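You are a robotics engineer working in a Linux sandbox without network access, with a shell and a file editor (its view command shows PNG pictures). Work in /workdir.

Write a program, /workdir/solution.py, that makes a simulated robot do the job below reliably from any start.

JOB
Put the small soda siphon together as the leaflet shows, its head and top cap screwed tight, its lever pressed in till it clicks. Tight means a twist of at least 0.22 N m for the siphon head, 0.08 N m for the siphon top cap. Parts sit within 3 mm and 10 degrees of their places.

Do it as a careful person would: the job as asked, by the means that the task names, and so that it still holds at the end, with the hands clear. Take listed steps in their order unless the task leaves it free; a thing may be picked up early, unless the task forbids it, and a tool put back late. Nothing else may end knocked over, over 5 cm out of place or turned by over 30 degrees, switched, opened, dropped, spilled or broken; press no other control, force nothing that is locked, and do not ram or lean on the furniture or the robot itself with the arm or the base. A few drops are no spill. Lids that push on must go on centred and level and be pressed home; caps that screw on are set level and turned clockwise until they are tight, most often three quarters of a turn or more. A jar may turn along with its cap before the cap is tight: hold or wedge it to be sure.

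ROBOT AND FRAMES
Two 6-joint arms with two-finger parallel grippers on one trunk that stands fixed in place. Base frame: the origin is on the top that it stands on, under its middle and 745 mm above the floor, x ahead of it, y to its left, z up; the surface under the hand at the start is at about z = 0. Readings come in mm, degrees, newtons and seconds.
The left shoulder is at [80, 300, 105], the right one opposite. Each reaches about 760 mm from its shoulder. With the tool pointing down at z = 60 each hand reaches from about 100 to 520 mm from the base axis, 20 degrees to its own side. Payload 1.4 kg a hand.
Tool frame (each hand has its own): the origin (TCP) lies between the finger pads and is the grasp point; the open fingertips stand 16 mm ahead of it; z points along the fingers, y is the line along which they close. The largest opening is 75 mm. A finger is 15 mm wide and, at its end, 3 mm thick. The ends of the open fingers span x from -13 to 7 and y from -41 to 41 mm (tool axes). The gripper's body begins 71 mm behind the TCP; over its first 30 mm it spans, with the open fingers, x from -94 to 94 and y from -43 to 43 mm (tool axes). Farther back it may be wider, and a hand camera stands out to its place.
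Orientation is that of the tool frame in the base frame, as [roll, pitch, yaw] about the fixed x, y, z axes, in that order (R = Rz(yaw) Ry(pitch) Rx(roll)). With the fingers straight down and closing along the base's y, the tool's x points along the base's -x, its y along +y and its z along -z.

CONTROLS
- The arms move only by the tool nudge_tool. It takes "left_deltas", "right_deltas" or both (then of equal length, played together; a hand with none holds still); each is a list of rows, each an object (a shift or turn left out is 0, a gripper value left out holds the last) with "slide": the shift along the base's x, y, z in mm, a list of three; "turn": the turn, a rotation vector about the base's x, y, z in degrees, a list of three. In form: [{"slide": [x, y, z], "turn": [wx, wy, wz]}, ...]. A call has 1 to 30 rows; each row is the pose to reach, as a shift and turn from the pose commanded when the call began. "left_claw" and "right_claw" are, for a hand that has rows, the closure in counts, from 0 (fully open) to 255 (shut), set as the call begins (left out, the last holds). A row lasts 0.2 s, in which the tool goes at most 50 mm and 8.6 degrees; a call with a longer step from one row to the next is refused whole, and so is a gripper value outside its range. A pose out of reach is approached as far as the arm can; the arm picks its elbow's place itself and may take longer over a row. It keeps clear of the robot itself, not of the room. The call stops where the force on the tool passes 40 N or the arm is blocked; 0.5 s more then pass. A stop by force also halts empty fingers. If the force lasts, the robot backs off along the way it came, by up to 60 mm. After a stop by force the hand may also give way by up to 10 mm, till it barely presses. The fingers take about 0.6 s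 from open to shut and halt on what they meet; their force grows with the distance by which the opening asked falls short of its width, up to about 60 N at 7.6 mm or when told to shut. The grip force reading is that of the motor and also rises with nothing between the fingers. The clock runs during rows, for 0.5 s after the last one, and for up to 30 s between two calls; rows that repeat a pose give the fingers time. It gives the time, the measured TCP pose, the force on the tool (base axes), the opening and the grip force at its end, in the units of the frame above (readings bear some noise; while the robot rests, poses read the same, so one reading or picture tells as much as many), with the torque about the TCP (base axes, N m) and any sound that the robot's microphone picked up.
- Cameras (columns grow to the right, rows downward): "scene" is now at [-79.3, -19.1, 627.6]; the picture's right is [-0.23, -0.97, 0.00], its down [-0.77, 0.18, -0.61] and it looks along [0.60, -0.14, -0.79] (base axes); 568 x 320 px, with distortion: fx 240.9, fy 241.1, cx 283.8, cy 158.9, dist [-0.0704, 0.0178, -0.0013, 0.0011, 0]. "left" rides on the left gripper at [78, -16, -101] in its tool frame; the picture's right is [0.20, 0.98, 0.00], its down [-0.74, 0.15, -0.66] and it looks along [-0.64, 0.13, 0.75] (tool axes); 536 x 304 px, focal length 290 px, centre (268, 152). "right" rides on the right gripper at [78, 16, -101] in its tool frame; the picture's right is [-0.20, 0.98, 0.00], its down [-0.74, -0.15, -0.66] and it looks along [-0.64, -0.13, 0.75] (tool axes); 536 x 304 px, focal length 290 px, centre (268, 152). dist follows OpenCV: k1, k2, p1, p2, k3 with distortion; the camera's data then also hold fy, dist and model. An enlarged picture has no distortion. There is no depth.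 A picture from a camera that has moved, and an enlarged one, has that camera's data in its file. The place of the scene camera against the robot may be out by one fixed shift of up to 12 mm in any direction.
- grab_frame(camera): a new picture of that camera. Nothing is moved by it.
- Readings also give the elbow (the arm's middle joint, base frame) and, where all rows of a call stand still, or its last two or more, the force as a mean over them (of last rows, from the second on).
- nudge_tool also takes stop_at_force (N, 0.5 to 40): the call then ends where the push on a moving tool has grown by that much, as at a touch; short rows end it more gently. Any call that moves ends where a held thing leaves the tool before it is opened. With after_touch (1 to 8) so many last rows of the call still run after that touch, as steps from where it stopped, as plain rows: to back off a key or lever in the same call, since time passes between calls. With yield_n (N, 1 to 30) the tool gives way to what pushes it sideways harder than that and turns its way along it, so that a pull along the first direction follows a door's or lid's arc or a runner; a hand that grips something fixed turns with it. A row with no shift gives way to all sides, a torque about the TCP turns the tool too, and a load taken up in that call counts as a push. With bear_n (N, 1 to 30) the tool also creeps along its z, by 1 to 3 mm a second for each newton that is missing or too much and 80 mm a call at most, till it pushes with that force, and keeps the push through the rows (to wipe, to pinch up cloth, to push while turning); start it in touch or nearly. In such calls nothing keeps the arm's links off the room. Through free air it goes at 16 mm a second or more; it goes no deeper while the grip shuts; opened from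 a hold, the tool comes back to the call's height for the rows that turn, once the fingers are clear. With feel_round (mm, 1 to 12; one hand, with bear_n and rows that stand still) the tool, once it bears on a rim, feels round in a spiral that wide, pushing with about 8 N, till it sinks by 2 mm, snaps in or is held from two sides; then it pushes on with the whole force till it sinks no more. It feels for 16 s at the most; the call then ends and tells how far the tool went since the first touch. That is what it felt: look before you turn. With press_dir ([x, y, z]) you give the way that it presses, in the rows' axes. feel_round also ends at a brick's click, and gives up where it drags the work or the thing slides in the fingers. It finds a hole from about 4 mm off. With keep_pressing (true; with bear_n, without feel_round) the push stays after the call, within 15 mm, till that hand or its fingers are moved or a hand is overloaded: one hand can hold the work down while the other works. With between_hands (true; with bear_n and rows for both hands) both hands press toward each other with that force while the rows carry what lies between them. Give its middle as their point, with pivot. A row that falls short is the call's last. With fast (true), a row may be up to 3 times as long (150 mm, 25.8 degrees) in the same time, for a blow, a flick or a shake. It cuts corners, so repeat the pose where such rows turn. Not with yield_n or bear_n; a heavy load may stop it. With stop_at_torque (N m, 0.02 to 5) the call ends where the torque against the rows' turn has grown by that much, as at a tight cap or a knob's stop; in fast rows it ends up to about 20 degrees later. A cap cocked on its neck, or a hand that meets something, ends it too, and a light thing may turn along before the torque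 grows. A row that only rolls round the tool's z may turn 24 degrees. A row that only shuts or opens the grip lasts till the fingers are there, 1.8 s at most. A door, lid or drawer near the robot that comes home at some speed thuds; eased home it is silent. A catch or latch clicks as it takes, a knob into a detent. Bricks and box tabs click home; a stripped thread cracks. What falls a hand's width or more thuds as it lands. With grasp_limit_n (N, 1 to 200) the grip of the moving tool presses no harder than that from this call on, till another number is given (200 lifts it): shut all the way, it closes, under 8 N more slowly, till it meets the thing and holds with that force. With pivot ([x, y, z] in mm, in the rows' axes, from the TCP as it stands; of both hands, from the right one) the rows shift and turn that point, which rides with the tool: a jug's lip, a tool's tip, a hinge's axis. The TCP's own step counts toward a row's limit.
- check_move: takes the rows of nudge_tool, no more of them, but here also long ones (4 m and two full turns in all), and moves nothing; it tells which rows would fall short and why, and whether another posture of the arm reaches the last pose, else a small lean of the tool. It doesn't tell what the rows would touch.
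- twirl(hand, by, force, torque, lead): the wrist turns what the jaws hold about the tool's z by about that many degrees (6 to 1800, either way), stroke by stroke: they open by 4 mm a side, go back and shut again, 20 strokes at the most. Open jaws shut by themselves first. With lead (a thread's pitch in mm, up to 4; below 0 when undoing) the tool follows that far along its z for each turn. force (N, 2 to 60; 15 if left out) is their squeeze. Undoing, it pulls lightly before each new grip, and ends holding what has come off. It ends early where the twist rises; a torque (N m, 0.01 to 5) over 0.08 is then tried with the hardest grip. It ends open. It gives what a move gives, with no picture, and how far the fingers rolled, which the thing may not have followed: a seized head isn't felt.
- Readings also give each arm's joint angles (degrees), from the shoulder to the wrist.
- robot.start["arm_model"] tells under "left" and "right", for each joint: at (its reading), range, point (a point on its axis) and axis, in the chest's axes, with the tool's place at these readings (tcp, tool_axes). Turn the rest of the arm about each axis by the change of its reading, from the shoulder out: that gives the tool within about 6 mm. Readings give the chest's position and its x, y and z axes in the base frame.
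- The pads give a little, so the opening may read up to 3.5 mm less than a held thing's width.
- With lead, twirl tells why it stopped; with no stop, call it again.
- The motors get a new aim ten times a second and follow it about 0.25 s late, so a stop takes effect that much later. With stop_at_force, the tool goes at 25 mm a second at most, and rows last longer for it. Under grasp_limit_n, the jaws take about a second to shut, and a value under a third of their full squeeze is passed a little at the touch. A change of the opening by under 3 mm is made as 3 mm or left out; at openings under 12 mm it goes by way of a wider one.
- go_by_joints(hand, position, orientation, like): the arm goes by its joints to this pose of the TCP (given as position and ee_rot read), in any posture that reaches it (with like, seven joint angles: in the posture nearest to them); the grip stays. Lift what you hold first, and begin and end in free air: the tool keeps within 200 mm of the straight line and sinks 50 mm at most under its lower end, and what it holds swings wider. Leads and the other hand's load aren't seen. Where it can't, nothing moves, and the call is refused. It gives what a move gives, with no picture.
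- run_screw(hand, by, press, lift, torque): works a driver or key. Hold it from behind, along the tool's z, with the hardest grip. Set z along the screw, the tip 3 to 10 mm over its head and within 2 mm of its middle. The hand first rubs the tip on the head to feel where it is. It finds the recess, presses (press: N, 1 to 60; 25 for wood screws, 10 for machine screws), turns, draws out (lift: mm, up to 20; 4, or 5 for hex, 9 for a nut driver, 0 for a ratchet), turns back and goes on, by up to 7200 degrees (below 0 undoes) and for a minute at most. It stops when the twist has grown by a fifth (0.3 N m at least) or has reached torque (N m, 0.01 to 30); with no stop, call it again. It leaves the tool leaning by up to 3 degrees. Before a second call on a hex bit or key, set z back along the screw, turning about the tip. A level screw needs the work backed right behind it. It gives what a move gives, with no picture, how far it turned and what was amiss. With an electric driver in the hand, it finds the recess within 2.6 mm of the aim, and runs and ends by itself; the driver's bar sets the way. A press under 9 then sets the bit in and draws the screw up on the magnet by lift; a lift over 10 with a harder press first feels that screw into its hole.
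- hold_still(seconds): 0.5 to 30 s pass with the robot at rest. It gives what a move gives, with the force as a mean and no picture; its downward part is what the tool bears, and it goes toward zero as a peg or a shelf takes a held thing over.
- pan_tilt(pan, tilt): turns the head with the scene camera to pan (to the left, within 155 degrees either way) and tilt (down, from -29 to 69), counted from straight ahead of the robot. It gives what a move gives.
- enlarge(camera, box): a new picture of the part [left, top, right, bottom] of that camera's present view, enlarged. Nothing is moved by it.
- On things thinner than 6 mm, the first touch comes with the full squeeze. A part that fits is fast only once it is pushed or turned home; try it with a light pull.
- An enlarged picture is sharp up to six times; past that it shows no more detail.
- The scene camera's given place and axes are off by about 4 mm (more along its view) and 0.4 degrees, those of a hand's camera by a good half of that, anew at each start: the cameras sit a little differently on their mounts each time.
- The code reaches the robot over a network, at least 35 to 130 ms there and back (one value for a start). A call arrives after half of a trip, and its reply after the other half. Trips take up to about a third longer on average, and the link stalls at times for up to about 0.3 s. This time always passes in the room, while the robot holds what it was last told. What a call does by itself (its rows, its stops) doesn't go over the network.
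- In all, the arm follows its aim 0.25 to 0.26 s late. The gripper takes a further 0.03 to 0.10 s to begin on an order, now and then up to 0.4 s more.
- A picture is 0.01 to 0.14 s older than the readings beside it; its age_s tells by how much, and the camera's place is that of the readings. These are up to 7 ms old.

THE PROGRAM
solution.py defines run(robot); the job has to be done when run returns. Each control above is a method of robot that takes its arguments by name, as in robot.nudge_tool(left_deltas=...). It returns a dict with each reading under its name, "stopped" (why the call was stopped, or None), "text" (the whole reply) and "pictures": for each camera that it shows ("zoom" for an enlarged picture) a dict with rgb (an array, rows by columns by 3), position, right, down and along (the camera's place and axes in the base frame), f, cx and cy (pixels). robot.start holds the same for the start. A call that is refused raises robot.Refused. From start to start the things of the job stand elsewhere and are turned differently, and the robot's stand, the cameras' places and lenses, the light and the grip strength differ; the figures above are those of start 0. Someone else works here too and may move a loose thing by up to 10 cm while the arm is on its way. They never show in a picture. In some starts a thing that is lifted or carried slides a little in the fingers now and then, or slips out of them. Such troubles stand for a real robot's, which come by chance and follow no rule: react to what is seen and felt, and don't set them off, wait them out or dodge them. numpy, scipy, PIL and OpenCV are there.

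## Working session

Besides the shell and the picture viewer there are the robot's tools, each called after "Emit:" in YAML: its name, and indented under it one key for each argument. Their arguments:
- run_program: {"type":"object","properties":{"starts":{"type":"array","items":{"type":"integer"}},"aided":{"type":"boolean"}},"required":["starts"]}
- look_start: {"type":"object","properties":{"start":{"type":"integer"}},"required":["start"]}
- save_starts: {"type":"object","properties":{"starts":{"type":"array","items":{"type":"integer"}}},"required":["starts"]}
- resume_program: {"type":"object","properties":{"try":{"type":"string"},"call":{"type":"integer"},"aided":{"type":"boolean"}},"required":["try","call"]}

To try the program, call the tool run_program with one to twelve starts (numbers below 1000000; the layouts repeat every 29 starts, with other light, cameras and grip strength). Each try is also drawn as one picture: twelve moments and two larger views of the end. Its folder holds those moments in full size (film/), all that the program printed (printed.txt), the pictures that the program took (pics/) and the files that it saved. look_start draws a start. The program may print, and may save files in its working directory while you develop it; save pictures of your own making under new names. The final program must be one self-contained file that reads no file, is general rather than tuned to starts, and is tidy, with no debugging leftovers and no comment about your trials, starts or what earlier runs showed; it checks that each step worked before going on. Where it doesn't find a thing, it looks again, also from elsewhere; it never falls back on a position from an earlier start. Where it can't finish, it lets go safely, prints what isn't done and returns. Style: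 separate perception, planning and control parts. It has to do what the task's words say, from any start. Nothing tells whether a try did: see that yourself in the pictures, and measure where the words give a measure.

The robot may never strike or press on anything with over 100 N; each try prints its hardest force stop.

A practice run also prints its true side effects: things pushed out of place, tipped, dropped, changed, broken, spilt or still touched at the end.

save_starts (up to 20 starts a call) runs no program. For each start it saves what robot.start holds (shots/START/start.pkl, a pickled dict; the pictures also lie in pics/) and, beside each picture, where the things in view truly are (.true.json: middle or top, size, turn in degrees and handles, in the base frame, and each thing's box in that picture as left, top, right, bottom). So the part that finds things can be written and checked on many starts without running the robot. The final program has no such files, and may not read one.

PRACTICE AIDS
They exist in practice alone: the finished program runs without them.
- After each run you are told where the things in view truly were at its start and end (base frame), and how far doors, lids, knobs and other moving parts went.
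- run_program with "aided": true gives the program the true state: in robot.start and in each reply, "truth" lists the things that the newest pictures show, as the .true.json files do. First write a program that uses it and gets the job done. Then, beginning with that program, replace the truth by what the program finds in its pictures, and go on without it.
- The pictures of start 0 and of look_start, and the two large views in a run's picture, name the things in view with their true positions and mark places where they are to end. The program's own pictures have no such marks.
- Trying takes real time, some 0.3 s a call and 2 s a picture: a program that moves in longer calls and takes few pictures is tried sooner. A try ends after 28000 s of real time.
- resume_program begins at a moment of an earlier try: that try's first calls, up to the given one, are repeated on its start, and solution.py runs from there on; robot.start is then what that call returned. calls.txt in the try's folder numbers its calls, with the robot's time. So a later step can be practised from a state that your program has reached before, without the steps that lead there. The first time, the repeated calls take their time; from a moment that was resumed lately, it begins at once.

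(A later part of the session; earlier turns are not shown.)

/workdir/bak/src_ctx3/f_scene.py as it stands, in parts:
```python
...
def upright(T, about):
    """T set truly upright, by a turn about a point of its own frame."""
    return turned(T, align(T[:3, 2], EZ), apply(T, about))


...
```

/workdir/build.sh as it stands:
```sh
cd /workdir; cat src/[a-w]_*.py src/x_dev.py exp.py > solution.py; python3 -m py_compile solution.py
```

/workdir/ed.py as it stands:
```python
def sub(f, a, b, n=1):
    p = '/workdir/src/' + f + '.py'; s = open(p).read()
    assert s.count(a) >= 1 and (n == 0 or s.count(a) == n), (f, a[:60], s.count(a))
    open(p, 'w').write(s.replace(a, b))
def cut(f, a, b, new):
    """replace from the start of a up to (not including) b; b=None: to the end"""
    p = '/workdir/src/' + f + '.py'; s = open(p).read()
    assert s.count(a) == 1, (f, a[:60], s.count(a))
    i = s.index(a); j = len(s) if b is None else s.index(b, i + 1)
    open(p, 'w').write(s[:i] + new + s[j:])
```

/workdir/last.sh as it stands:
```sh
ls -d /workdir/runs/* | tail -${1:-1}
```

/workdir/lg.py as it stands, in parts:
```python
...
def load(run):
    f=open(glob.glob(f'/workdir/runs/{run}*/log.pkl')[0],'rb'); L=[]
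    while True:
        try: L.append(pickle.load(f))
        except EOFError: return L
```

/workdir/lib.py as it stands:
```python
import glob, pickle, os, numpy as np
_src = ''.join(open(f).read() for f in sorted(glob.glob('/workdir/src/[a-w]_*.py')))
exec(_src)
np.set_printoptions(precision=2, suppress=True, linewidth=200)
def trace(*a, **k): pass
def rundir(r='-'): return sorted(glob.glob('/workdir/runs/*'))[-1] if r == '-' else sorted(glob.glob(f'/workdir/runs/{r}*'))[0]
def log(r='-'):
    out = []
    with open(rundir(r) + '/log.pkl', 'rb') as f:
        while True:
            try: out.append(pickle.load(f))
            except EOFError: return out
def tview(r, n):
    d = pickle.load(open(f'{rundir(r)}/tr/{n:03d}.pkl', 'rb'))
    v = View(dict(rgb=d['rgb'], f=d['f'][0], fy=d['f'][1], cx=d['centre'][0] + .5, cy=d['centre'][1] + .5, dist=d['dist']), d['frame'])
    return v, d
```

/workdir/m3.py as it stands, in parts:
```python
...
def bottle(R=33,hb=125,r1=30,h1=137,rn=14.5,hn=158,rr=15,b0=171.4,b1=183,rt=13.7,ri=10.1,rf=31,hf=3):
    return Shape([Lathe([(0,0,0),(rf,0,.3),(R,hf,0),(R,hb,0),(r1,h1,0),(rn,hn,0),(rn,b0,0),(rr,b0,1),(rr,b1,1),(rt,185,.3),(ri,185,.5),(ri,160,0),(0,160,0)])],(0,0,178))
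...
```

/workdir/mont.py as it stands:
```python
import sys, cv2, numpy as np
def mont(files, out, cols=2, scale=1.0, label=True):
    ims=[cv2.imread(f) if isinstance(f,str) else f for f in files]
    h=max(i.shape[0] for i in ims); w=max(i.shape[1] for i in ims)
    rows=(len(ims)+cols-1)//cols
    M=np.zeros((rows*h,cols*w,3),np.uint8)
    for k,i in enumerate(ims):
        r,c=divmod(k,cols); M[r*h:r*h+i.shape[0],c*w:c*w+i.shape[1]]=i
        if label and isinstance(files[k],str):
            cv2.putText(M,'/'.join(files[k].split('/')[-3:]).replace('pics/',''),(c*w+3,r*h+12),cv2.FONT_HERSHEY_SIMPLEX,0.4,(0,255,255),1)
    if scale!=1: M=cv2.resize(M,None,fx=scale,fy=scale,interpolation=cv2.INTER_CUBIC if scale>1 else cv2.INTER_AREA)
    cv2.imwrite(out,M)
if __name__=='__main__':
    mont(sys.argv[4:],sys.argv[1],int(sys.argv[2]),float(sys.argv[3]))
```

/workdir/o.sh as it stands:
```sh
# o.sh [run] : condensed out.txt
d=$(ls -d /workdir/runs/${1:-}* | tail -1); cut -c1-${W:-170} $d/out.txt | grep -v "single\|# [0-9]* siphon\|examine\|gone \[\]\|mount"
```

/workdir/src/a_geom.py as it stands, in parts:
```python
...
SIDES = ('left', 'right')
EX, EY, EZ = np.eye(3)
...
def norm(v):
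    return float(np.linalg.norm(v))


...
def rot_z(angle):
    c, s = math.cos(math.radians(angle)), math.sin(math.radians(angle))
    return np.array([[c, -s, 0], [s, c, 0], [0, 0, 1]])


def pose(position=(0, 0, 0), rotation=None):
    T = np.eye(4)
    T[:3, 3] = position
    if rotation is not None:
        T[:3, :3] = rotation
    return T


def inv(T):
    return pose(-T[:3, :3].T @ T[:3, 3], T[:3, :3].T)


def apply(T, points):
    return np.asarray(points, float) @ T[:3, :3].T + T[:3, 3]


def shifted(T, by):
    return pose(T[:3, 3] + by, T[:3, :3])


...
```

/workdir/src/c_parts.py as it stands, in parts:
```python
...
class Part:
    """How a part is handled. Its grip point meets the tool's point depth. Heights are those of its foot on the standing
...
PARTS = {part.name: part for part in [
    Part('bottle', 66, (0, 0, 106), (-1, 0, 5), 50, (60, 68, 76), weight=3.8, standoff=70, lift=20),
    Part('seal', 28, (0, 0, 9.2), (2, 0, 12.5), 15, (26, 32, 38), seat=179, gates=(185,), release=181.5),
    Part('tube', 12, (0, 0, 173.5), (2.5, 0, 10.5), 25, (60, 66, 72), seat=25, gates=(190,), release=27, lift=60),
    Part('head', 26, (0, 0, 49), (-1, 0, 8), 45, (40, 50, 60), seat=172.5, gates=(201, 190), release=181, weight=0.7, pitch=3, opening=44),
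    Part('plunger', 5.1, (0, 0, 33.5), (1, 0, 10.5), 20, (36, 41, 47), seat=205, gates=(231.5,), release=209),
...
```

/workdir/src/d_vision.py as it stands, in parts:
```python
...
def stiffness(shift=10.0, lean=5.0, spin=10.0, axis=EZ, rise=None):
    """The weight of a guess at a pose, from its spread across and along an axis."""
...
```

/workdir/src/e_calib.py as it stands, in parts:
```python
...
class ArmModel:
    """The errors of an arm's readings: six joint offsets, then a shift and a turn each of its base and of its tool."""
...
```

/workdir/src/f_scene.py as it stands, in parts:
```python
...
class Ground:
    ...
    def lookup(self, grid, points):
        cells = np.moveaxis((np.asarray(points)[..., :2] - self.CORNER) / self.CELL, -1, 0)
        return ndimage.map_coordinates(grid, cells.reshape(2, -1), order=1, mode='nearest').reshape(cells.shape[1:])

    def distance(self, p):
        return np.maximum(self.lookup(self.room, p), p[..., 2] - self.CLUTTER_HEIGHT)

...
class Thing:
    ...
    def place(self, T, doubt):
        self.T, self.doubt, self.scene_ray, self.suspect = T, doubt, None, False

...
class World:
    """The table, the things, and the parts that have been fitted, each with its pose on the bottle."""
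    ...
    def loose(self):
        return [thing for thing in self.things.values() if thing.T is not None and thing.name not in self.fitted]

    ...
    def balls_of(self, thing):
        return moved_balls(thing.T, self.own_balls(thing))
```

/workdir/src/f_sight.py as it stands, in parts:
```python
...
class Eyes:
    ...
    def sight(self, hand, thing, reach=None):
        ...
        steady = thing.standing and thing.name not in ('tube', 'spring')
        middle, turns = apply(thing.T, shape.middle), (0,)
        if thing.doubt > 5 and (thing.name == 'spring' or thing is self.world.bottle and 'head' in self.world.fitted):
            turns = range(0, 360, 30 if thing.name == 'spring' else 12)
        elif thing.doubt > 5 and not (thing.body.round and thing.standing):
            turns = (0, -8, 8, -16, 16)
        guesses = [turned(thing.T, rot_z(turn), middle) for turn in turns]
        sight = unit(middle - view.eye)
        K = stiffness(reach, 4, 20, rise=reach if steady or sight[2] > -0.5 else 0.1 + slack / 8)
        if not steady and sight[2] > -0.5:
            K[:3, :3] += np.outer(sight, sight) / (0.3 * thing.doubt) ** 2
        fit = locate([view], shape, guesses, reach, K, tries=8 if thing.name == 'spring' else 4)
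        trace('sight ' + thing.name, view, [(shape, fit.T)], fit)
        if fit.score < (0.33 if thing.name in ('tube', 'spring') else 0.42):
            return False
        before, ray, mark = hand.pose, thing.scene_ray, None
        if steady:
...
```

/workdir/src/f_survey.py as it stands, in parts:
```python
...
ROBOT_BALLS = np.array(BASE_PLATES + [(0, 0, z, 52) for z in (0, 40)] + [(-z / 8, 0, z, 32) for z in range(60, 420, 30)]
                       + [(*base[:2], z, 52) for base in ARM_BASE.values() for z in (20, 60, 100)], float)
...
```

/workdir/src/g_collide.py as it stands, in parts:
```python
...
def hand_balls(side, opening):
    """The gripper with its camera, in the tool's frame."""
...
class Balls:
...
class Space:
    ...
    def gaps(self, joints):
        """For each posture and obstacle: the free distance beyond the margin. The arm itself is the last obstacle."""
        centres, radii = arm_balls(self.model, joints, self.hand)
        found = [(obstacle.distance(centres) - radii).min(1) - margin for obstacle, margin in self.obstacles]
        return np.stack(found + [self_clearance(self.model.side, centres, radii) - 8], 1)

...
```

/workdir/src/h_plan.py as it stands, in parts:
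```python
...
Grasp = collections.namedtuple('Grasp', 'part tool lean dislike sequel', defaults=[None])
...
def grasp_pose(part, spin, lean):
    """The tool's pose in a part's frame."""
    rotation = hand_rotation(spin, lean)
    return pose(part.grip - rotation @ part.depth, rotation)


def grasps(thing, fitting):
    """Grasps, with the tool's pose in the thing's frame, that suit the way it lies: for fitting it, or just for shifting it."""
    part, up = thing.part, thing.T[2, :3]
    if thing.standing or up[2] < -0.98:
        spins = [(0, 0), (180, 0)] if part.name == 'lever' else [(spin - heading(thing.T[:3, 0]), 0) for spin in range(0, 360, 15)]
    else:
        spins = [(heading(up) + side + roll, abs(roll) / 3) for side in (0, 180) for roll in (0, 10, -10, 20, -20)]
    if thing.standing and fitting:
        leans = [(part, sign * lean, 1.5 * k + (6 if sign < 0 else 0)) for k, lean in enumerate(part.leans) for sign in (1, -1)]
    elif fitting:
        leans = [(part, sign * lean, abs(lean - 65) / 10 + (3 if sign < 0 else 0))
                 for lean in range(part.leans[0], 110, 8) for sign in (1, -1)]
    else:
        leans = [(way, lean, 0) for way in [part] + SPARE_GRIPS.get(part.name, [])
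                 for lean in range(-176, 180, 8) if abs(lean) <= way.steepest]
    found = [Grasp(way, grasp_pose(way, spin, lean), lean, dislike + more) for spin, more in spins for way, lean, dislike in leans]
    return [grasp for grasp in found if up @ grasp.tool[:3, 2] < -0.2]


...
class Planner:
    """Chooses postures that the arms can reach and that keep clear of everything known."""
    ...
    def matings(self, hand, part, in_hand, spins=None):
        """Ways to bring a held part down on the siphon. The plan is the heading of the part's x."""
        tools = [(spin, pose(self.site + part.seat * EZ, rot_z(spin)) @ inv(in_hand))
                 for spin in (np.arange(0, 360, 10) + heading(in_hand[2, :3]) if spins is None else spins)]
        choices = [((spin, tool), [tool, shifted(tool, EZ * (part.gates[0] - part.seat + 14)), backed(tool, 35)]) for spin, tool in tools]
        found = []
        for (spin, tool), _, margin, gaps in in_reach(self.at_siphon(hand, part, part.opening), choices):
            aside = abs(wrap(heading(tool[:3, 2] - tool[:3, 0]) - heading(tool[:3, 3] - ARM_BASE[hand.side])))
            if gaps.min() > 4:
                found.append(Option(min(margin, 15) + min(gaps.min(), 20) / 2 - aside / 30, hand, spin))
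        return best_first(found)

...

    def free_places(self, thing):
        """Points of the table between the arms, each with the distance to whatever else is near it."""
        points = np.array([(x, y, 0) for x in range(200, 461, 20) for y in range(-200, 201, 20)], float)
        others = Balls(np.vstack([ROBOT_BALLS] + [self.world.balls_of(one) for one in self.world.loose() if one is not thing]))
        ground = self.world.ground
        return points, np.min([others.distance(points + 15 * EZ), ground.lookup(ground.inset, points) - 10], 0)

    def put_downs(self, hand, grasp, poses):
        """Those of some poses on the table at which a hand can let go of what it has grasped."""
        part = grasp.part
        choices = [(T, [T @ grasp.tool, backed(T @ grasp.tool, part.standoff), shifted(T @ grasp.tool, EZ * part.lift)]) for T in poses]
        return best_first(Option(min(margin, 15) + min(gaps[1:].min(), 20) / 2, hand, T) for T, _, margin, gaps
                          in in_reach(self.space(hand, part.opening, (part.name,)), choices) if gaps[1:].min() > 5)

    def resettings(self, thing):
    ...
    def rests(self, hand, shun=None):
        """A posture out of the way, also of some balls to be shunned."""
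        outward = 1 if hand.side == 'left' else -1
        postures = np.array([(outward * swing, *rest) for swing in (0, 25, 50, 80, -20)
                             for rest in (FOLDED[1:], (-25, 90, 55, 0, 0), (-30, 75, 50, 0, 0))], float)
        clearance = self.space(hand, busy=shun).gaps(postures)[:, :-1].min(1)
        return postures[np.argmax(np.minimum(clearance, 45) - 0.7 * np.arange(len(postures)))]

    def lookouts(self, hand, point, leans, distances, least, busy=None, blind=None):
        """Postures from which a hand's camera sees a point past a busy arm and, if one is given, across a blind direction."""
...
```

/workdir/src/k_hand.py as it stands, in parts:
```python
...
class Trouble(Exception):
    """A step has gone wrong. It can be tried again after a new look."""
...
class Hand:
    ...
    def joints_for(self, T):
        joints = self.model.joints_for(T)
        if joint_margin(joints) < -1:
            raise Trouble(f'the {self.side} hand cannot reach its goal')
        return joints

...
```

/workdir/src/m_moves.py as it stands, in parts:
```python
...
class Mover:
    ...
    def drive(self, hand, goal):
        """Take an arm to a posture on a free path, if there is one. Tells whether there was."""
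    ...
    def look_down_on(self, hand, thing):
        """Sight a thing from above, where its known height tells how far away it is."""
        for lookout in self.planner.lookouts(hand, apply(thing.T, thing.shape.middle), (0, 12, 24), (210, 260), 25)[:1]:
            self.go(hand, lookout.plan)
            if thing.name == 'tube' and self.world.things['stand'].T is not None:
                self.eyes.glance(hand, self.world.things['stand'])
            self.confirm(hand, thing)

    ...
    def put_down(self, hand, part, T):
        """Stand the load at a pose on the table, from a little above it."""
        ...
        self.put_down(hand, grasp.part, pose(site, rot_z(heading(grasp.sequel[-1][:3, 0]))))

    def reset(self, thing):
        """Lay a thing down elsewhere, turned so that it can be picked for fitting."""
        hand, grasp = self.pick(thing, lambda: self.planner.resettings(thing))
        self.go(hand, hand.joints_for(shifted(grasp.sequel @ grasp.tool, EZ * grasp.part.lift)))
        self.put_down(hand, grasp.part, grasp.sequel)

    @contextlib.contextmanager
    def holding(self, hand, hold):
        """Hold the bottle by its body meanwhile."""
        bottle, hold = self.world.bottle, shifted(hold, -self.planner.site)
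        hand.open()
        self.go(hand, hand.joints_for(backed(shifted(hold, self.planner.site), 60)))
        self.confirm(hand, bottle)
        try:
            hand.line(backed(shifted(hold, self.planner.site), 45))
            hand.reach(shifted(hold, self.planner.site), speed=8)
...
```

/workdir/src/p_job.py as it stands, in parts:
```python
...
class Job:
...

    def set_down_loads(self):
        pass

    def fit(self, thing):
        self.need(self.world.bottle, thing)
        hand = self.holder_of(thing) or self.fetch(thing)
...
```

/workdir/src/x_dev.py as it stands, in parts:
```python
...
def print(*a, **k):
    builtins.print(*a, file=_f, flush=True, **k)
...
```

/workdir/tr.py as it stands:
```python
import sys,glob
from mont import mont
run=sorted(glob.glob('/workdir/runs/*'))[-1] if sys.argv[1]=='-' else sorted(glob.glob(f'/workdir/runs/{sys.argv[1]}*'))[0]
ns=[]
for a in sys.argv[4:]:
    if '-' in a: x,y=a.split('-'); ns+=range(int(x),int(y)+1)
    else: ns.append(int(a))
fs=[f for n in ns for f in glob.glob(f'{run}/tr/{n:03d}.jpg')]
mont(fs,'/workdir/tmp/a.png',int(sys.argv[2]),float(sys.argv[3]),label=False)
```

```bash
cd /workdir && cat > t1.py <<'E'
from lib import *
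print(JOINT_RANGE if 'JOINT_RANGE' in globals() else [k for k in globals() if 'JOINT' in k or 'LIMIT' in k])
class H:
    def __init__(s, side): s.side = side; s.model = ArmModel(side); s.load = None
    def balls(s): return hand_balls(s.side, 75)
w = World(); w.ground.room = np.full(w.ground.SIZE, 500.); hs = {s: H(s) for s in SIDES}; P = Planner(w, hs); h = hs['right']
PARTS['tube'].grip = np.array([0,0,166.5]); PARTS['tube'].depth = np.array([0,0,9.])
for site in ((331,57),(310,0),(240,-60),(400,-100),(400,100)):
    w.bottle.place(pose((*site,0)), 1)
    print(site, [(l, [round(o.merit,1) for o in P.matings(h, PARTS['tube'], inv(grasp_pose(PARTS['tube'],0,l)))[:1]]) for l in (48,54,60,66,72,78,84)])
for p in ((496,-14),(350,-100),(220,-50),(480,-300),(300,-450)):
    print(p, [(l, len(P.lookouts(h, np.array([*p,180.]), (l,), (210,260), 25))) for l in (-70,-55,-40,0,12,24,36,48)])
E
python3 t1.py; sed -n '/^def hand_rotation/,/^$/p' src/a_geom.py
```

```text
['JOINT_LOW', 'JOINT_HIGH', 'JOINT_SPRING', 'JOINT_FRICTION', 'JOINT_SWEEP']
(331, 57) [(48, []), (54, []), (60, [24.9]), (66, [24.9]), (72, [24.9]), (78, [24.9]), (84, [24.9])]
(310, 0) [(48, []), (54, [25.0]), (60, [25.0]), (66, [25.0]), (72, [25.0]), (78, [25.0]), (84, [25.0])]
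(240, -60) [(48, [16.8]), (54, [24.9]), (60, [24.9]), (66, [24.9]), (72, [24.9]), (78, [24.9]), (84, [24.9])]
(400, -100) [(48, []), (54, [25.0]), (60, [25.0]), (66, [25.0]), (72, [25.0]), (78, [25.0]), (84, [25.0])]
(400, 100) [(48, []), (54, []), (60, []), (66, [24.1]), (72, [25.0]), (78, [25.0]), (84, [25.0])]
(496, -14) [(-70, 2), (-55, 2), (-40, 0), (0, 0), (12, 0), (24, 0), (36, 6), (48, 13)]
(350, -100) [(-70, 4), (-55, 4), (-40, 2), (0, 0), (12, 0), (24, 2), (36, 10), (48, 12)]
(220, -50) [(-70, 2), (-55, 1), (-40, 0), (0, 0), (12, 0), (24, 1), (36, 8), (48, 10)]
(480, -300) [(-70, 4), (-55, 4), (-40, 0), (0, 0), (12, 0), (24, 0), (36, 10), (48, 14)]
(300, -450) [(-70, 2), (-55, 2), (-40, 0), (0, 0), (12, 0), (24, 1), (36, 7), (48, 8)]
def hand_rotation(yaw, lean):
    """Fingers that close level and lean from straight down toward the heading yaw."""
    return rot_z(yaw) @ rot_y(180.0 - lean)
```

```bash
cd /workdir && cat > e1.py <<'E'
from ed import *
sub('c_parts', "Part('tube', 12, (0, 0, 173.5), (2.5, 0, 10.5), 25, (60, 66, 72), seat=25, gates=(190,), release=27, lift=60)",
    "Part('tube', 21.6, (0, 0, 166.5), (0, 0, 9), 30, (70, 76, 64), seat=25, gates=(190,), release=35, lift=60)")
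sub('m_moves', "(0, 12, 24), (210, 260), 25)", "(0, 12, 24, 33), (210, 260), 25)")
sub('f_sight', "K = stiffness(reach, 4, 20, rise=reach if steady or", "K = stiffness(reach, 0.1 if thing.name == 'tube' and thing.standing else 4, 20, rise=reach if steady or")
sub('h_plan', "for lean in range(part.leans[0], 110, 8)", "for lean in range(min(part.leans), 110, 8)")
sub('h_plan', "tools = [(spin, pose(self.site + part.seat * EZ, rot_z(spin))", "tools = [(spin, pose(self.site + part.release * EZ, rot_z(spin))")
sub('h_plan', "shifted(tool, EZ * (part.gates[0] - part.seat + 14))", "shifted(tool, EZ * (part.gates[0] - part.release + 14))")
sub('h_plan', "if gaps[1:].min() > 5)\n", '''if gaps[0] > -1.5 and gaps[1:].min() > 5)

    def riddances(self, hand):
        """Poses on the table at which a hand can lay down its load as it holds it, if possible upright."""
        thing, ground = hand.load, self.world.ground
        body, grasp = thing.body, Grasp(thing.part, inv(thing.in_hand), 0, 0)
        points, room = self.free_places(thing)
        order = np.argsort(np.linalg.norm(points - (290, 0, 0), axis=1) / 5 - np.minimum(room, 130))
        for rest in body.rests[thing.name == 'tube':]:
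            rolls = range(0, 360, 30) if body.round and abs(rest[2, 2]) < 0.99 else (0,)
            poses = [pose(rotation=rot_z(yaw)) @ rest @ pose(rotation=rot_z(roll)) for yaw in range(0, 360, 20) for roll in rolls]
            for place in points[order[:60:6]]:
                placed = [shifted(T, (place - apply(T, body.centre)) * (1, 1, 0)) for T in poses]
                placed = [T for T in placed if self.room_at(thing, apply(T, body.balls[:, :3])).min() > 25]
                found = self.put_downs(hand, grasp, placed)
                if found:
                    return found
        return []
''')
cut('h_plan', "    def free_places(self", "    def put_downs(self", '''    def room_at(self, thing, points):
        """The distance from some points to the table's edge or to anything but one thing."""
        others = Balls(np.vstack([ROBOT_BALLS] + [self.world.balls_of(one) for one in self.world.loose() if one is not thing]))
        return np.minimum(others.distance(points), self.world.ground.lookup(self.world.ground.inset, points) - 10)

    def free_places(self, thing):
        """Points of the table between the arms, each with the room that a thing has there."""
        points = np.array([(x, y, 0) for x in range(200, 461, 20) for y in range(-200, 201, 20)], float)
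        return points, self.room_at(thing, points + 15 * EZ)

''')
sub('m_moves', "    @contextlib.contextmanager\n    def holding", '''    def lay_down(self, hand):
        """Get rid of a hand's load, gently."""
        part = hand.load.part
        for _, _, T in self.planner.riddances(hand)[:3]:
            if self.drive(hand, hand.joints_for(shifted(T, EZ * part.lift) @ inv(hand.load.in_hand))):
                return self.put_down(hand, part, T)
        raise Trouble(f'there is no place to lay the {part.name} down')

    @contextlib.contextmanager
    def holding''')
sub('p_job', "    def set_down_loads(self):\n        pass\n", '''    def set_down_loads(self):
        for hand in self.hands.values():
            if hand.load is not None:
                self.mover.lay_down(hand)
''')
E
python3 e1.py && sh build.sh
```

```text
(no output)
```

Emit:
resume_program:
  try: "044_start0"
  call: 83

```text
start 0: the program ran to its end; ended at 2602 s after 1683 calls; force stops 0; side effects: none; picture: runs/046_start0/film.png
truly, at the start (base frame, mm): small siphon bottle middle [331.0, 57.0, 93.0], turned 171.0 degrees; neck seal middle [259.0, 216.0, 6.0], turned -167.0 degrees; dip tube middle [496.0, -14.0, 100.0], turned -170.0 degrees; valve plunger middle [358.0, -58.0, 19.0], turned -108.0 degrees; valve spring middle [438.0, -229.0, 8.0], turned 137.0 degrees; siphon head middle [396.0, -142.0, 13.0], turned -134.0 degrees; siphon lever middle [205.0, -148.0, 7.0], turned -41.0 degrees; siphon top cap middle [224.0, -15.0, 14.0], turned 165.0 degrees; tube stand middle [496.0, -14.0, 25.0], turned -170.0 degrees; siphon leaflet middle [755.0, -280.0, 133.0], turned -178.0 degrees
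truly, at the end (base frame, mm): small siphon bottle middle [344.0, 56.0, 93.0], turned 163.0 degrees; neck seal middle [344.0, 56.0, 184.0], turned 157.0 degrees; dip tube middle [344.0, 55.0, 113.0], turned -171.0 degrees; valve plunger middle [358.0, -58.0, 19.0], turned -108.0 degrees; siphon head middle [362.0, 48.0, 202.0], turned 156.0 degrees; siphon lever middle [205.0, -148.0, 7.0], turned -41.0 degrees; siphon top cap middle [224.0, -15.0, 14.0], turned 165.0 degrees; tube stand middle [495.0, -13.0, 25.0], turned -170.0 degrees
Trouble: the head does not get tight
Trouble: the head does not get tight
Trouble: the head does not get tight
Trouble: the head does not get tight
Trouble: the head does not get tight
  STOPPED 1758 stopped in row 20 (left hand): the held thing left the tool; the commanded pose is now the meas
Trouble: the left hand was stopped: stopped in row 20 (left hand): the held thing left the tool; the commanded
Not done: screw the head tight; put the plunger in place; put the lever in place; put the spring in place; put
```

```bash
cd /workdir && sh o.sh | head -150
```

```text
===== STEP 3 put the tube in place: call 84 clock 85.4 real 0 cpu 0
approach tube left 35 merit 46 lean 70 [-27.03  16.88  98.05  -0.13  29.75   9.97]
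  # 1 sight tube 0.62 n95 [494.54 -13.46  12.34] axis [-0.  0.]
  # 2 sight tube 0.69 n123 [492.56 -14.91  12.49] axis [-0.01  0.  ]
at grasp t99.3 left p [487.56  -8.92 182.4 ] lag [ 0.87 -0.1   1.36] E [ 0.01 -0.27  0.12  0.  ] F [ 1.7 -0.2  0.4] M [0.05 0.04 0.02] w 43.9 0.0 None {}
lifted t104.5 left p [487.26  -8.88 235.17] lag [ 0.46  1.28 -6.7 ] E [-0.91  0.77  0.58  0.03] F [-0.9 -0.4 -0.2] M [-0.01 -0.02  0.04] w 20.9 28.6 None {}
  # 3 inspect tube 0.79 n108 [493.54 -13.86  66.83] axis [ 0.11 -0.97]
   in hand change [-0.24  0.37  0.68] [-2.37  0.35  1.76]
  # 4 inspect tube 0.84 n112 [329.61  57.52 205.57] axis [-0.46  0.07]
   in hand change [ 0.    0.08 -0.01] [ 0.1   0.04 -0.1 ]
  # 5 sight bottle 0.82 n130 [332.48  57.07  -1.04] axis [-0.49  0.2 ]
   compare [-1.18 -3.42 -1.43] [-0.23 -0.7  -0.01] [0.92 0.79]
  foot [ -1.5   -2.32 195.21] bias [-3.21 -2.76 -1.43]
   compare [-0.65 -0.38  0.28] [ 0.02 -0.07  0.  ] [0.92 0.77]
  foot [ -0.46  -0.22 192.14] bias [-4.07 -3.2  -1.15]
  hover foot [ -0.25   0.15 192.15]
descend 185 foot [  1.61  -1.26 184.66] t121.5 left p [326.22  65.78 354.05] lag [-0.72 -0.38  1.69] E [ 0.15 -0.08 -0.35  0.  ] F [-0.1 -0.1  0.9] M [-0.03  0.03  0.01] 
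descend 35 foot [ 1.21 -2.66 35.43] t126.6 left p [326.46  64.9  204.83] lag [-1.49 -1.44  2.36] E [ 1.23 -0.39 -0.74 -0.03] F [ 0.8 -1.2  3.6] M [0.03 0.12 0.02] w 20.9 
  # 15 seated tube 0.62 n76 [329.48  57.7   24.86] axis [ 0.38 -0.44]
seated tube (array([-0.71,  1.76, -0.14]), array([ 0.38, -0.44]))
===== STEP 4 put the head in place: call 126 clock 131.3 real 23 cpu 3
  # 16 sight head 0.73 n278 [ 404.12 -173.71   25.9 ] axis [-44.    34.03]
approach head right 27 merit 39 lean 96 [  38.08   13.79  113.73   47.62    6.9  -103.28]
  # 17 sight head 0.70 n248 [ 402.75 -172.56   26.07] axis [-43.94  33.84]
  # 18 sight head 0.72 n355 [ 402.63 -172.07   25.25] axis [-44.09  33.8 ]
at grasp t144.5 right p [ 365.33 -142.7    21.11] lag [0.3  0.68 2.22] E [ 0.75 -0.13 -1.13 -0.01] F [-0.7 -0.8  1.2] M [0.07 0.06 0.  ] w 43.9 0.0 None {}
lifted t148.5 right p [ 366.05 -143.03   43.09] lag [ 1.18 -0.46 -2.27] E [-0.45  0.35  2.05 -0.01] F [ 4.8  6.4 -1. ] M [-0.04  0.1  -0.04] w 25.2 41.0 None {}
  # 19 inspect head 0.64 n373 [ 403.35 -171.72   47.72] axis [-44.23  33.63]
   in hand change [ 0.61 -0.12 -0.32] [-0.36  0.06 -0.59]
  # 20 inspect head 0.74 n361 [334.5   54.46 215.58] axis [-0.35 -0.16]
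   in hand change [0.14 0.02 0.03] [-0.19 -0.15  0.41]
  # 21 sight bottle 0.61 n188 [329.09  58.41   0.14] axis [ 0.28 -0.05]
   compare [-2.65  3.51  0.79] [ 0.48  0.85 -0.22] [0.78 0.62]
  foot [ -2.66   3.71 210.06] bias [-1.92  3.09  0.79]
   compare [ 0.15 -0.21  0.15] [-0.01 -0.11  0.08] [0.83 0.55]
  foot [ -0.22  -0.19 203.36] bias [-1.86  2.89  0.94]
  hover foot [ -0.22  -0.19 203.36]
descend 196 foot [  0.96  -0.65 195.04] t172.7 right p [330.49  47.27 240.63] lag [-0.97  0.23  1.95] E [ 0.18  0.39  0.93 -0.04] F [0.1 0.1 0.5] M [-0.04  0.05 -0.02] w 
descend 193 foot [  1.89  -0.31 192.02] t174.4 right p [331.42  47.6  237.61] lag [-0.86  1.2   1.45] E [-0.46 -1.19  0.85 -0.05] F [-0.4  0.5 -0.5] M [-0.09  0.02  0.01]
   compare [ 0.53 -0.46 -0.01] [ 0.06 -0.2  -1.22] [0.67 0.37]
  foot [  0.79  -0.42 194.21] bias [-1.5   2.39  0.93]
  hover foot [ -0.01   0.02 194.  ]
descend 185 foot [ -0.81   1.55 188.9 ] t188.2 right p [328.17  49.3  234.4 ] lag [-0.41 -0.23  7.53] E [1.19 0.94 0.29 0.14] F [ 0.3 -0.3  1.1] M [-0.13  0.07  0.05] w 2
   compare [-0.5   0.55  0.05] [-0.09  0.29  0.46] [0.79 0.41]
  foot [ -0.88   0.59 194.49] bias [-1.76  3.01  0.98]
  hover foot [  0.03   0.16 193.56]
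descend 185 foot [ -0.9   -0.08 184.14] t200.7 right p [328.99  47.74 229.71] lag [ 0.02 -0.1   1.91] E [-0.31  0.24  0.96 -0.09] F [1.9 4.  0.4] M [-0.05  0.1  -0.08] w 
descend 181 foot [ -1.04  -0.54 181.01] t202.2 right p [328.82  47.3  226.58] lag [-1.47  0.46  2.08] E [ 1.18 -0.16  1.02  0.23] F [0.8 0.5 0.4] M [-0.1   0.13 -0.07] w 
  # 40 seated head 0.69 n293 [330.17  57.88 181.06] axis [-0.09 -0.19]
seated head (array([ 0.01, -0.07,  0.06]), array([-0.09, -0.19]))
===== STEP 5 screw the head tight: call 200 clock 207.3 real 70 cpu 12
  # 41 sight bottle 0.59 n337 [332.65  54.84  -0.61] axis [-0.83  0.27]
holding t216.8 right p [327.17  47.6  115.98] lag [-0.38  0.1   0.2 ] E [ 0.06 -0.11  0.02  0.02] F [ 0.6  0.9 -0.8] M [0.   0.01 0.03] w 64.8 36.8 None {}
  # 42 sight bottle 0.64 n261 [329.94  58.44   0.01] axis [ 0.19 -0.02]
stroke head h 181.1 span 95 short 0.5 twist 0.04 own 0.04 E -0.17 holder 0.00 -0.04 w 25.2
stroke head h 180.3 span 95 short 0.2 twist 0.05 own 0.06 E -0.12 holder 0.01 -0.03 w 24.8
stroke head h 179.5 span 95 short 0.3 twist 0.08 own 0.09 E -0.15 holder -0.03 -0.11 w 24.5
stroke head h 178.7 span 95 short 0.3 twist 0.07 own 0.17 E -0.13 holder -0.04 0.00 w 24.8
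stroke head h 177.9 span 95 short 0.1 twist 0.06 own 0.08 E -0.14 holder 0.00 -0.04 w 24.5
stroke head h 177.1 span 95 short 0.3 twist -0.08 own 0.03 E -0.12 holder -0.04 0.15 w 24.5
stroke head h 176.3 span 95 short 0.5 twist 0.07 own 0.09 E -0.19 holder -0.04 -0.09 w 25.2
stroke head h 175.5 span 95 short 0.1 twist 0.07 own 0.06 E -0.12 holder 0.03 -0.05 w 24.8
stroke head h 174.7 span 95 short -0.5 twist 0.07 own 0.11 E 0.02 holder -0.03 -0.06 w 25.2
stroke head h 174.0 span 95 short 0.2 twist 0.12 own 0.13 E -0.11 holder 0.01 -0.09 w 25.2
stroke head h 173.2 span 95 short -0.1 twist 0.05 own 0.02 E -0.00 holder 0.00 -0.07 w 24.8
stroke head h 172.5 span 95 short 0.7 twist 0.21 own 0.19 E -0.31 holder -0.02 -0.24 w 25.2
stroke head h 172.5 span 95 short 0.6 twist 0.22 own 0.26 E -0.28 holder -0.10 -0.28 w 24.8
stroke head h 172.5 span 95 short 1.0 twist 0.22 own 0.30 E -0.43 holder -0.13 -0.27 w 24.8
stroke head h 172.5 span 95 short 1.4 twist 0.26 own 0.36 E -0.49 holder -0.18 -0.33 w 24.8
stroke head h 172.5 span 95 short 0.7 twist 0.23 own 0.36 E -0.33 holder -0.14 -0.25 w 24.8
stroke head h 172.5 span 95 short 0.8 twist 0.14 own 0.15 E -0.39 holder -0.11 -0.25 w 24.8
stroke head h 172.5 span 95 short 1.1 twist 0.25 own 0.33 E -0.47 holder -0.09 -0.26 w 24.8
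stroke head h 172.5 span 95 short 1.2 twist 0.19 own 0.21 E -0.50 holder -0.11 -0.29 w 24.8
stroke head h 172.5 span 95 short 0.4 twist 0.26 own 0.31 E -0.24 holder -0.12 -0.32 w 24.8
stroke head h 172.5 span 95 short 1.1 twist 0.35 own 0.43 E -0.46 holder -0.12 -0.39 w 24.8
stroke head h 172.5 span 95 short 1.1 twist 0.22 own 0.32 E -0.49 holder -0.16 -0.29 w 24.8
stroke head h 172.5 span 95 short 1.4 twist 0.23 own 0.30 E -0.53 holder -0.14 -0.30 w 24.8
stroke head h 172.5 span 95 short 1.4 twist 0.23 own 0.26 E -0.49 holder -0.11 -0.30 w 24.8
stroke head h 172.5 span 95 short 0.8 twist 0.24 own 0.33 E -0.37 holder -0.15 -0.30 w 24.8
stroke head h 172.5 span 95 short 0.9 twist 0.28 own 0.33 E -0.40 holder -0.14 -0.36 w 24.8
stroke head h 172.5 span 95 short 1.2 twist 0.22 own 0.31 E -0.48 holder -0.18 -0.31 w 24.8
stroke head h 172.5 span 95 short 1.2 twist 0.22 own 0.32 E -0.49 holder -0.16 -0.27 w 24.8
stroke head h 172.5 span 95 short 1.5 twist 0.31 own 0.37 E -0.53 holder -0.11 -0.36 w 24.8
stroke head h 172.5 span 95 short 0.8 twist 0.25 own 0.31 E -0.41 holder -0.11 -0.30 w 24.8
Trouble: the head does not get tight
  # 62 sight bottle 0.70 n273 [331.9   56.21  -1.05] axis [-0.23 -0.38]
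holding t647.7 right p [328.59  47.64 115.81] lag [-0.38  0.16  0.2 ] E [ 0.03 -0.04  0.03 -0.  ] F [ 0.1 -1.   0. ] M [ 0.05 -0.08 -0.01] w 64.4 37.3 None {}
  # 63 sight bottle 0.60 n238 [332.36  57.68  -0.21] axis [-0.08 -0.13]
stroke head h 172.5 span 95 short 1.3 twist 0.33 own 0.39 E -0.49 holder 0.00 -0.26 w 24.8
stroke head h 172.5 span 95 short 0.7 twist 0.29 own 0.33 E -0.36 holder -0.04 -0.29 w 24.8
stroke head h 172.5 span 95 short 1.2 twist 0.30 own 0.36 E -0.47 holder -0.09 -0.33 w 24.8
stroke head h 172.5 span 95 short 1.0 twist 0.24 own 0.30 E -0.43 holder -0.11 -0.28 w 24.8
stroke head h 172.5 span 95 short 0.5 twist 0.20 own 0.27 E -0.37 holder -0.12 -0.24 w 24.8
stroke head h 172.5 span 95 short 1.4 twist 0.29 own 0.36 E -0.47 holder -0.08 -0.30 w 24.8
stroke head h 172.5 span 95 short 0.2 twist 0.23 own 0.33 E -0.41 holder -0.13 -0.26 w 24.1
stroke head h 172.5 span 95 short 0.7 twist 0.27 own 0.36 E -0.37 holder -0.13 -0.30 w 24.8
stroke head h 172.5 span 95 short 0.9 twist 0.29 own 0.44 E -0.40 holder -0.17 -0.30 w 24.8
stroke head h 172.5 span 95 short -0.2 twist 0.20 own 0.27 E -0.31 holder -0.12 -0.24 w 24.1
stroke head h 172.5 span 95 short 0.9 twist 0.23 own 0.25 E -0.41 holder -0.09 -0.30 w 24.8
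stroke head h 172.5 span 95 short 1.1 twist 0.20 own 0.35 E -0.49 holder -0.19 -0.23 w 24.8
stroke head h 172.5 span 95 short 1.3 twist 0.22 own 0.31 E -0.53 holder -0.15 -0.28 w 24.8
stroke head h 172.5 span 95 short 1.0 twist 0.35 own 0.49 E -0.41 holder -0.18 -0.40 w 24.8
stroke head h 172.5 span 95 short 1.3 twist 0.27 own 0.34 E -0.44 holder -0.12 -0.32 w 24.8
stroke head h 172.5 span 95 short 1.4 twist 0.34 own 0.45 E -0.55 holder -0.12 -0.34 w 24.8
stroke head h 172.5 span 95 short 0.9 twist 0.25 own 0.33 E -0.42 holder -0.12 -0.29 w 24.8
stroke head h 172.5 span 95 short 1.3 twist 0.28 own 0.36 E -0.46 holder -0.13 -0.33 w 24.8
stroke head h 172.5 span 95 short 1.2 twist 0.31 own 0.42 E -0.41 holder -0.14 -0.34 w 24.8
stroke head h 172.5 span 95 short 1.1 twist 0.22 own 0.27 E -0.49 holder -0.14 -0.31 w 24.8
stroke head h 172.5 span 95 short 0.8 twist 0.30 own 0.42 E -0.36 holder -0.14 -0.33 w 24.8
stroke head h 172.5 span 95 short 0.9 twist 0.31 own 0.46 E -0.45 holder -0.15 -0.30 w 24.8
stroke head h 172.5 span 95 short 1.0 twist 0.24 own 0.31 E -0.43 holder -0.09 -0.27 w 24.8
stroke head h 172.5 span 95 short 1.0 twist 0.36 own 0.44 E -0.46 holder -0.07 -0.35 w 24.8
stroke head h 172.5 span 95 short 1.1 twist 0.26 own 0.44 E -0.47 holder -0.14 -0.22 w 24.8
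stroke head h 172.5 span 95 short 0.1 twist 0.21 own 0.30 E -0.42 holder -0.17 -0.30 w 23.8
stroke head h 172.5 span 95 short 0.8 twist 0.24 own 0.30 E -0.40 holder -0.09 -0.28 w 24.8
stroke head h 172.5 span 95 short 0.9 twist 0.30 own 0.44 E -0.37 holder -0.10 -0.26 w 24.8
stroke head h 172.5 span 95 short 0.1 twist 0.32 own 0.36 E -0.39 holder -0.06 -0.33 w 24.1
stroke head h 172.5 span 95 short 1.4 twist 0.26 own 0.31 E -0.52 holder -0.12 -0.33 w 24.8
Trouble: the head does not get tight
  # 92 sight bottle 0.64 n301 [333.7   56.16  -0.37] axis [-0.35 -0.41]
holding t1089.5 right p [329.27  46.91 114.04] lag [-0.17  0.11  0.  ] E [-0.04  0.06  0.   -0.03] F [-1.3 -0.8 -0.6] M [ 0.   -0.06 -0.08] w 63.7 36.2 None {}
  # 93 sight bottle 0.62 n215 [333.13  57.26  -0.54] axis [-0.01  0.05]
stroke head h 172.5 span 95 short 0.1 twist 0.29 own 0.34 E -0.43 holder -0.03 -0.26 w 24.1
stroke head h 172.5 span 95 short 1.5 twist 0.29 own 0.30 E -0.49 holder -0.06 -0.33 w 24.8
stroke head h 172.5 span 95 short 0.7 twist 0.35 own 0.39 E -0.37 holder -0.04 -0.34 w 24.8
stroke head h 172.5 span 95 short 0.9 twist 0.28 own 0.34 E -0.44 holder -0.06 -0.28 w 24.8
stroke head h 172.5 span 95 short 0.9 twist 0.27 own 0.34 E -0.39 holder -0.06 -0.26 w 24.8
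stroke head h 172.5 span 95 short 1.0 twist 0.23 own 0.38 E -0.42 holder -0.16 -0.25 w 24.8
stroke head h 172.5 span 95 short 1.1 twist 0.32 own 0.36 E -0.47 holder -0.11 -0.39 w 24.8
stroke head h 172.5 span 95 short 1.1 twist 0.32 own 0.46 E -0.42 holder -0.08 -0.25 w 24.8
stroke head h 172.5 span 95 short 0.9 twist 0.22 own 0.30 E -0.46 holder -0.12 -0.26 w 24.8
stroke head h 172.5 span 95 short 0.9 twist 0.24 own 0.31 E -0.39 holder -0.07 -0.25 w 24.8
stroke head h 172.5 span 95 short 1.1 twist 0.34 own 0.45 E -0.45 holder -0.12 -0.34 w 24.8
stroke head h 172.5 span 95 short 1.0 twist 0.39 own 0.42 E -0.44 holder -0.05 -0.40 w 24.8
stroke head h 172.5 span 95 short 0.8 twist 0.24 own 0.22 E -0.42 holder -0.06 -0.33 w 24.8
stroke head h 172.5 span 95 short 1.2 twist 0.26 own 0.36 E -0.50 holder -0.08 -0.23 w 24.8
stroke head h 172.5 span 95 short 1.0 twist 0.26 own 0.33 E -0.44 holder -0.08 -0.27 w 24.8
stroke head h 172.5 span 95 short 1.4 twist 0.26 own 0.30 E -0.55 holder -0.05 -0.27 w 24.8
stroke head h 172.5 span 95 short 0.8 twist 0.31 own 0.40 E -0.39 holder -0.10 -0.31 w 24.8
stroke head h 172.5 span 95 short 1.0 twist 0.20 own 0.27 E -0.41 holder -0.11 -0.24 w 24.8
stroke head h 172.5 span 95 short 0.8 twist 0.27 own 0.35 E -0.39 holder -0.13 -0.31 w 24.8
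stroke head h 172.5 span 95 short 0.7 twist 0.28 own 0.33 E -0.33 holder -0.12 -0.35 w 24.8
stroke head h 172.5 span 95 short 0.7 twist 0.29 own 0.37 E -0.38 holder -0.10 -0.30 w 24.8
stroke head h 172.5 span 95 short 0.7 twist 0.31 own 0.48 E -0.33 holder -0.12 -0.26 w 24.8
stroke head h 172.5 span 95 short 0.7 twist 0.29 own 0.32 E -0.36 holder -0.02 -0.28 w 24.8
stroke head h 172.5 span 95 short 1.1 twist 0.28 own 0.35 E -0.47 holder -0.07 -0.27 w 24.8
stroke head h 172.5 span 95 short 1.0 twist 0.26 own 0.30 E -0.42 holder -0.07 -0.28 w 24.8
stroke head h 172.5 span 95 short 0.9 twist 0.22 own 0.24 E -0.35 holder -0.01 -0.21 w 24.8
stroke head h 172.5 span 95 short 1.0 twist 0.36 own 0.41 E -0.48 holder -0.02 -0.34 w 24.8
stroke head h 172.5 span 95 short 1.1 twist 0.29 own 0.35 E -0.47 holder -0.09 -0.31 w 24.8
```

```bash
cd /workdir && python3 tr.py - 3 0.6 39-47; sed -n '/^===== STEP 5/,$p' $(sh last.sh)/out.txt | head -12 | cut -c1-120; tail -5 $(sh last.sh)/out.txt | cut -c1-200
```

```text
===== STEP 5 screw the head tight: call 200 clock 207.3 real 70 cpu 12
  # 41 sight bottle 0.59 n337 [332.65  54.84  -0.61] axis [-0.83  0.27]
holding t216.8 right p [327.17  47.6  115.98] lag [-0.38  0.1   0.2 ] E [ 0.06 -0.11  0.02  0.02] F [ 0.6  0.9 -0.8] M [
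  # 42 sight bottle 0.64 n261 [329.94  58.44   0.01] axis [ 0.19 -0.02]
  # 43 siphon left 0.00 n0 [330.7   58.34   0.  ] axis [ 0. -0.]
stroke head h 181.1 span 95 short 0.5 twist 0.04 own 0.04 E -0.17 holder 0.00 -0.04 w 25.2
stroke head h 180.3 span 95 short 0.2 twist 0.05 own 0.06 E -0.12 holder 0.01 -0.03 w 24.8
stroke head h 179.5 span 95 short 0.3 twist 0.08 own 0.09 E -0.15 holder -0.03 -0.11 w 24.5
stroke head h 178.7 span 95 short 0.3 twist 0.07 own 0.17 E -0.13 holder -0.04 0.00 w 24.8
  # 44 siphon left 0.00 n0 [330.7   58.34   0.  ] axis [ 0. -0.]
stroke head h 177.9 span 95 short 0.1 twist 0.06 own 0.08 E -0.14 holder 0.00 -0.04 w 24.5
stroke head h 177.1 span 95 short 0.3 twist -0.08 own 0.03 E -0.12 holder -0.04 0.15 w 24.5
stroke head h 172.5 span 95 short 1.3 twist 0.26 own 0.41 E -0.57 holder -0.24 -0.34 w 24.5
  # 197 siphon left 0.00 n0 [338.26  57.28   0.  ] axis [0. 0.]
  STOPPED 1758 stopped in row 20 (left hand): the held thing left the tool; the commanded pose is now the measured one
Trouble: the left hand was stopped: stopped in row 20 (left hand): the held thing left the tool; the commanded pose is now the measured one
Not done: screw the head tight; put the plunger in place; put the lever in place; put the spring in place; put the cap in place; screw the cap tight; take the hands clear
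```

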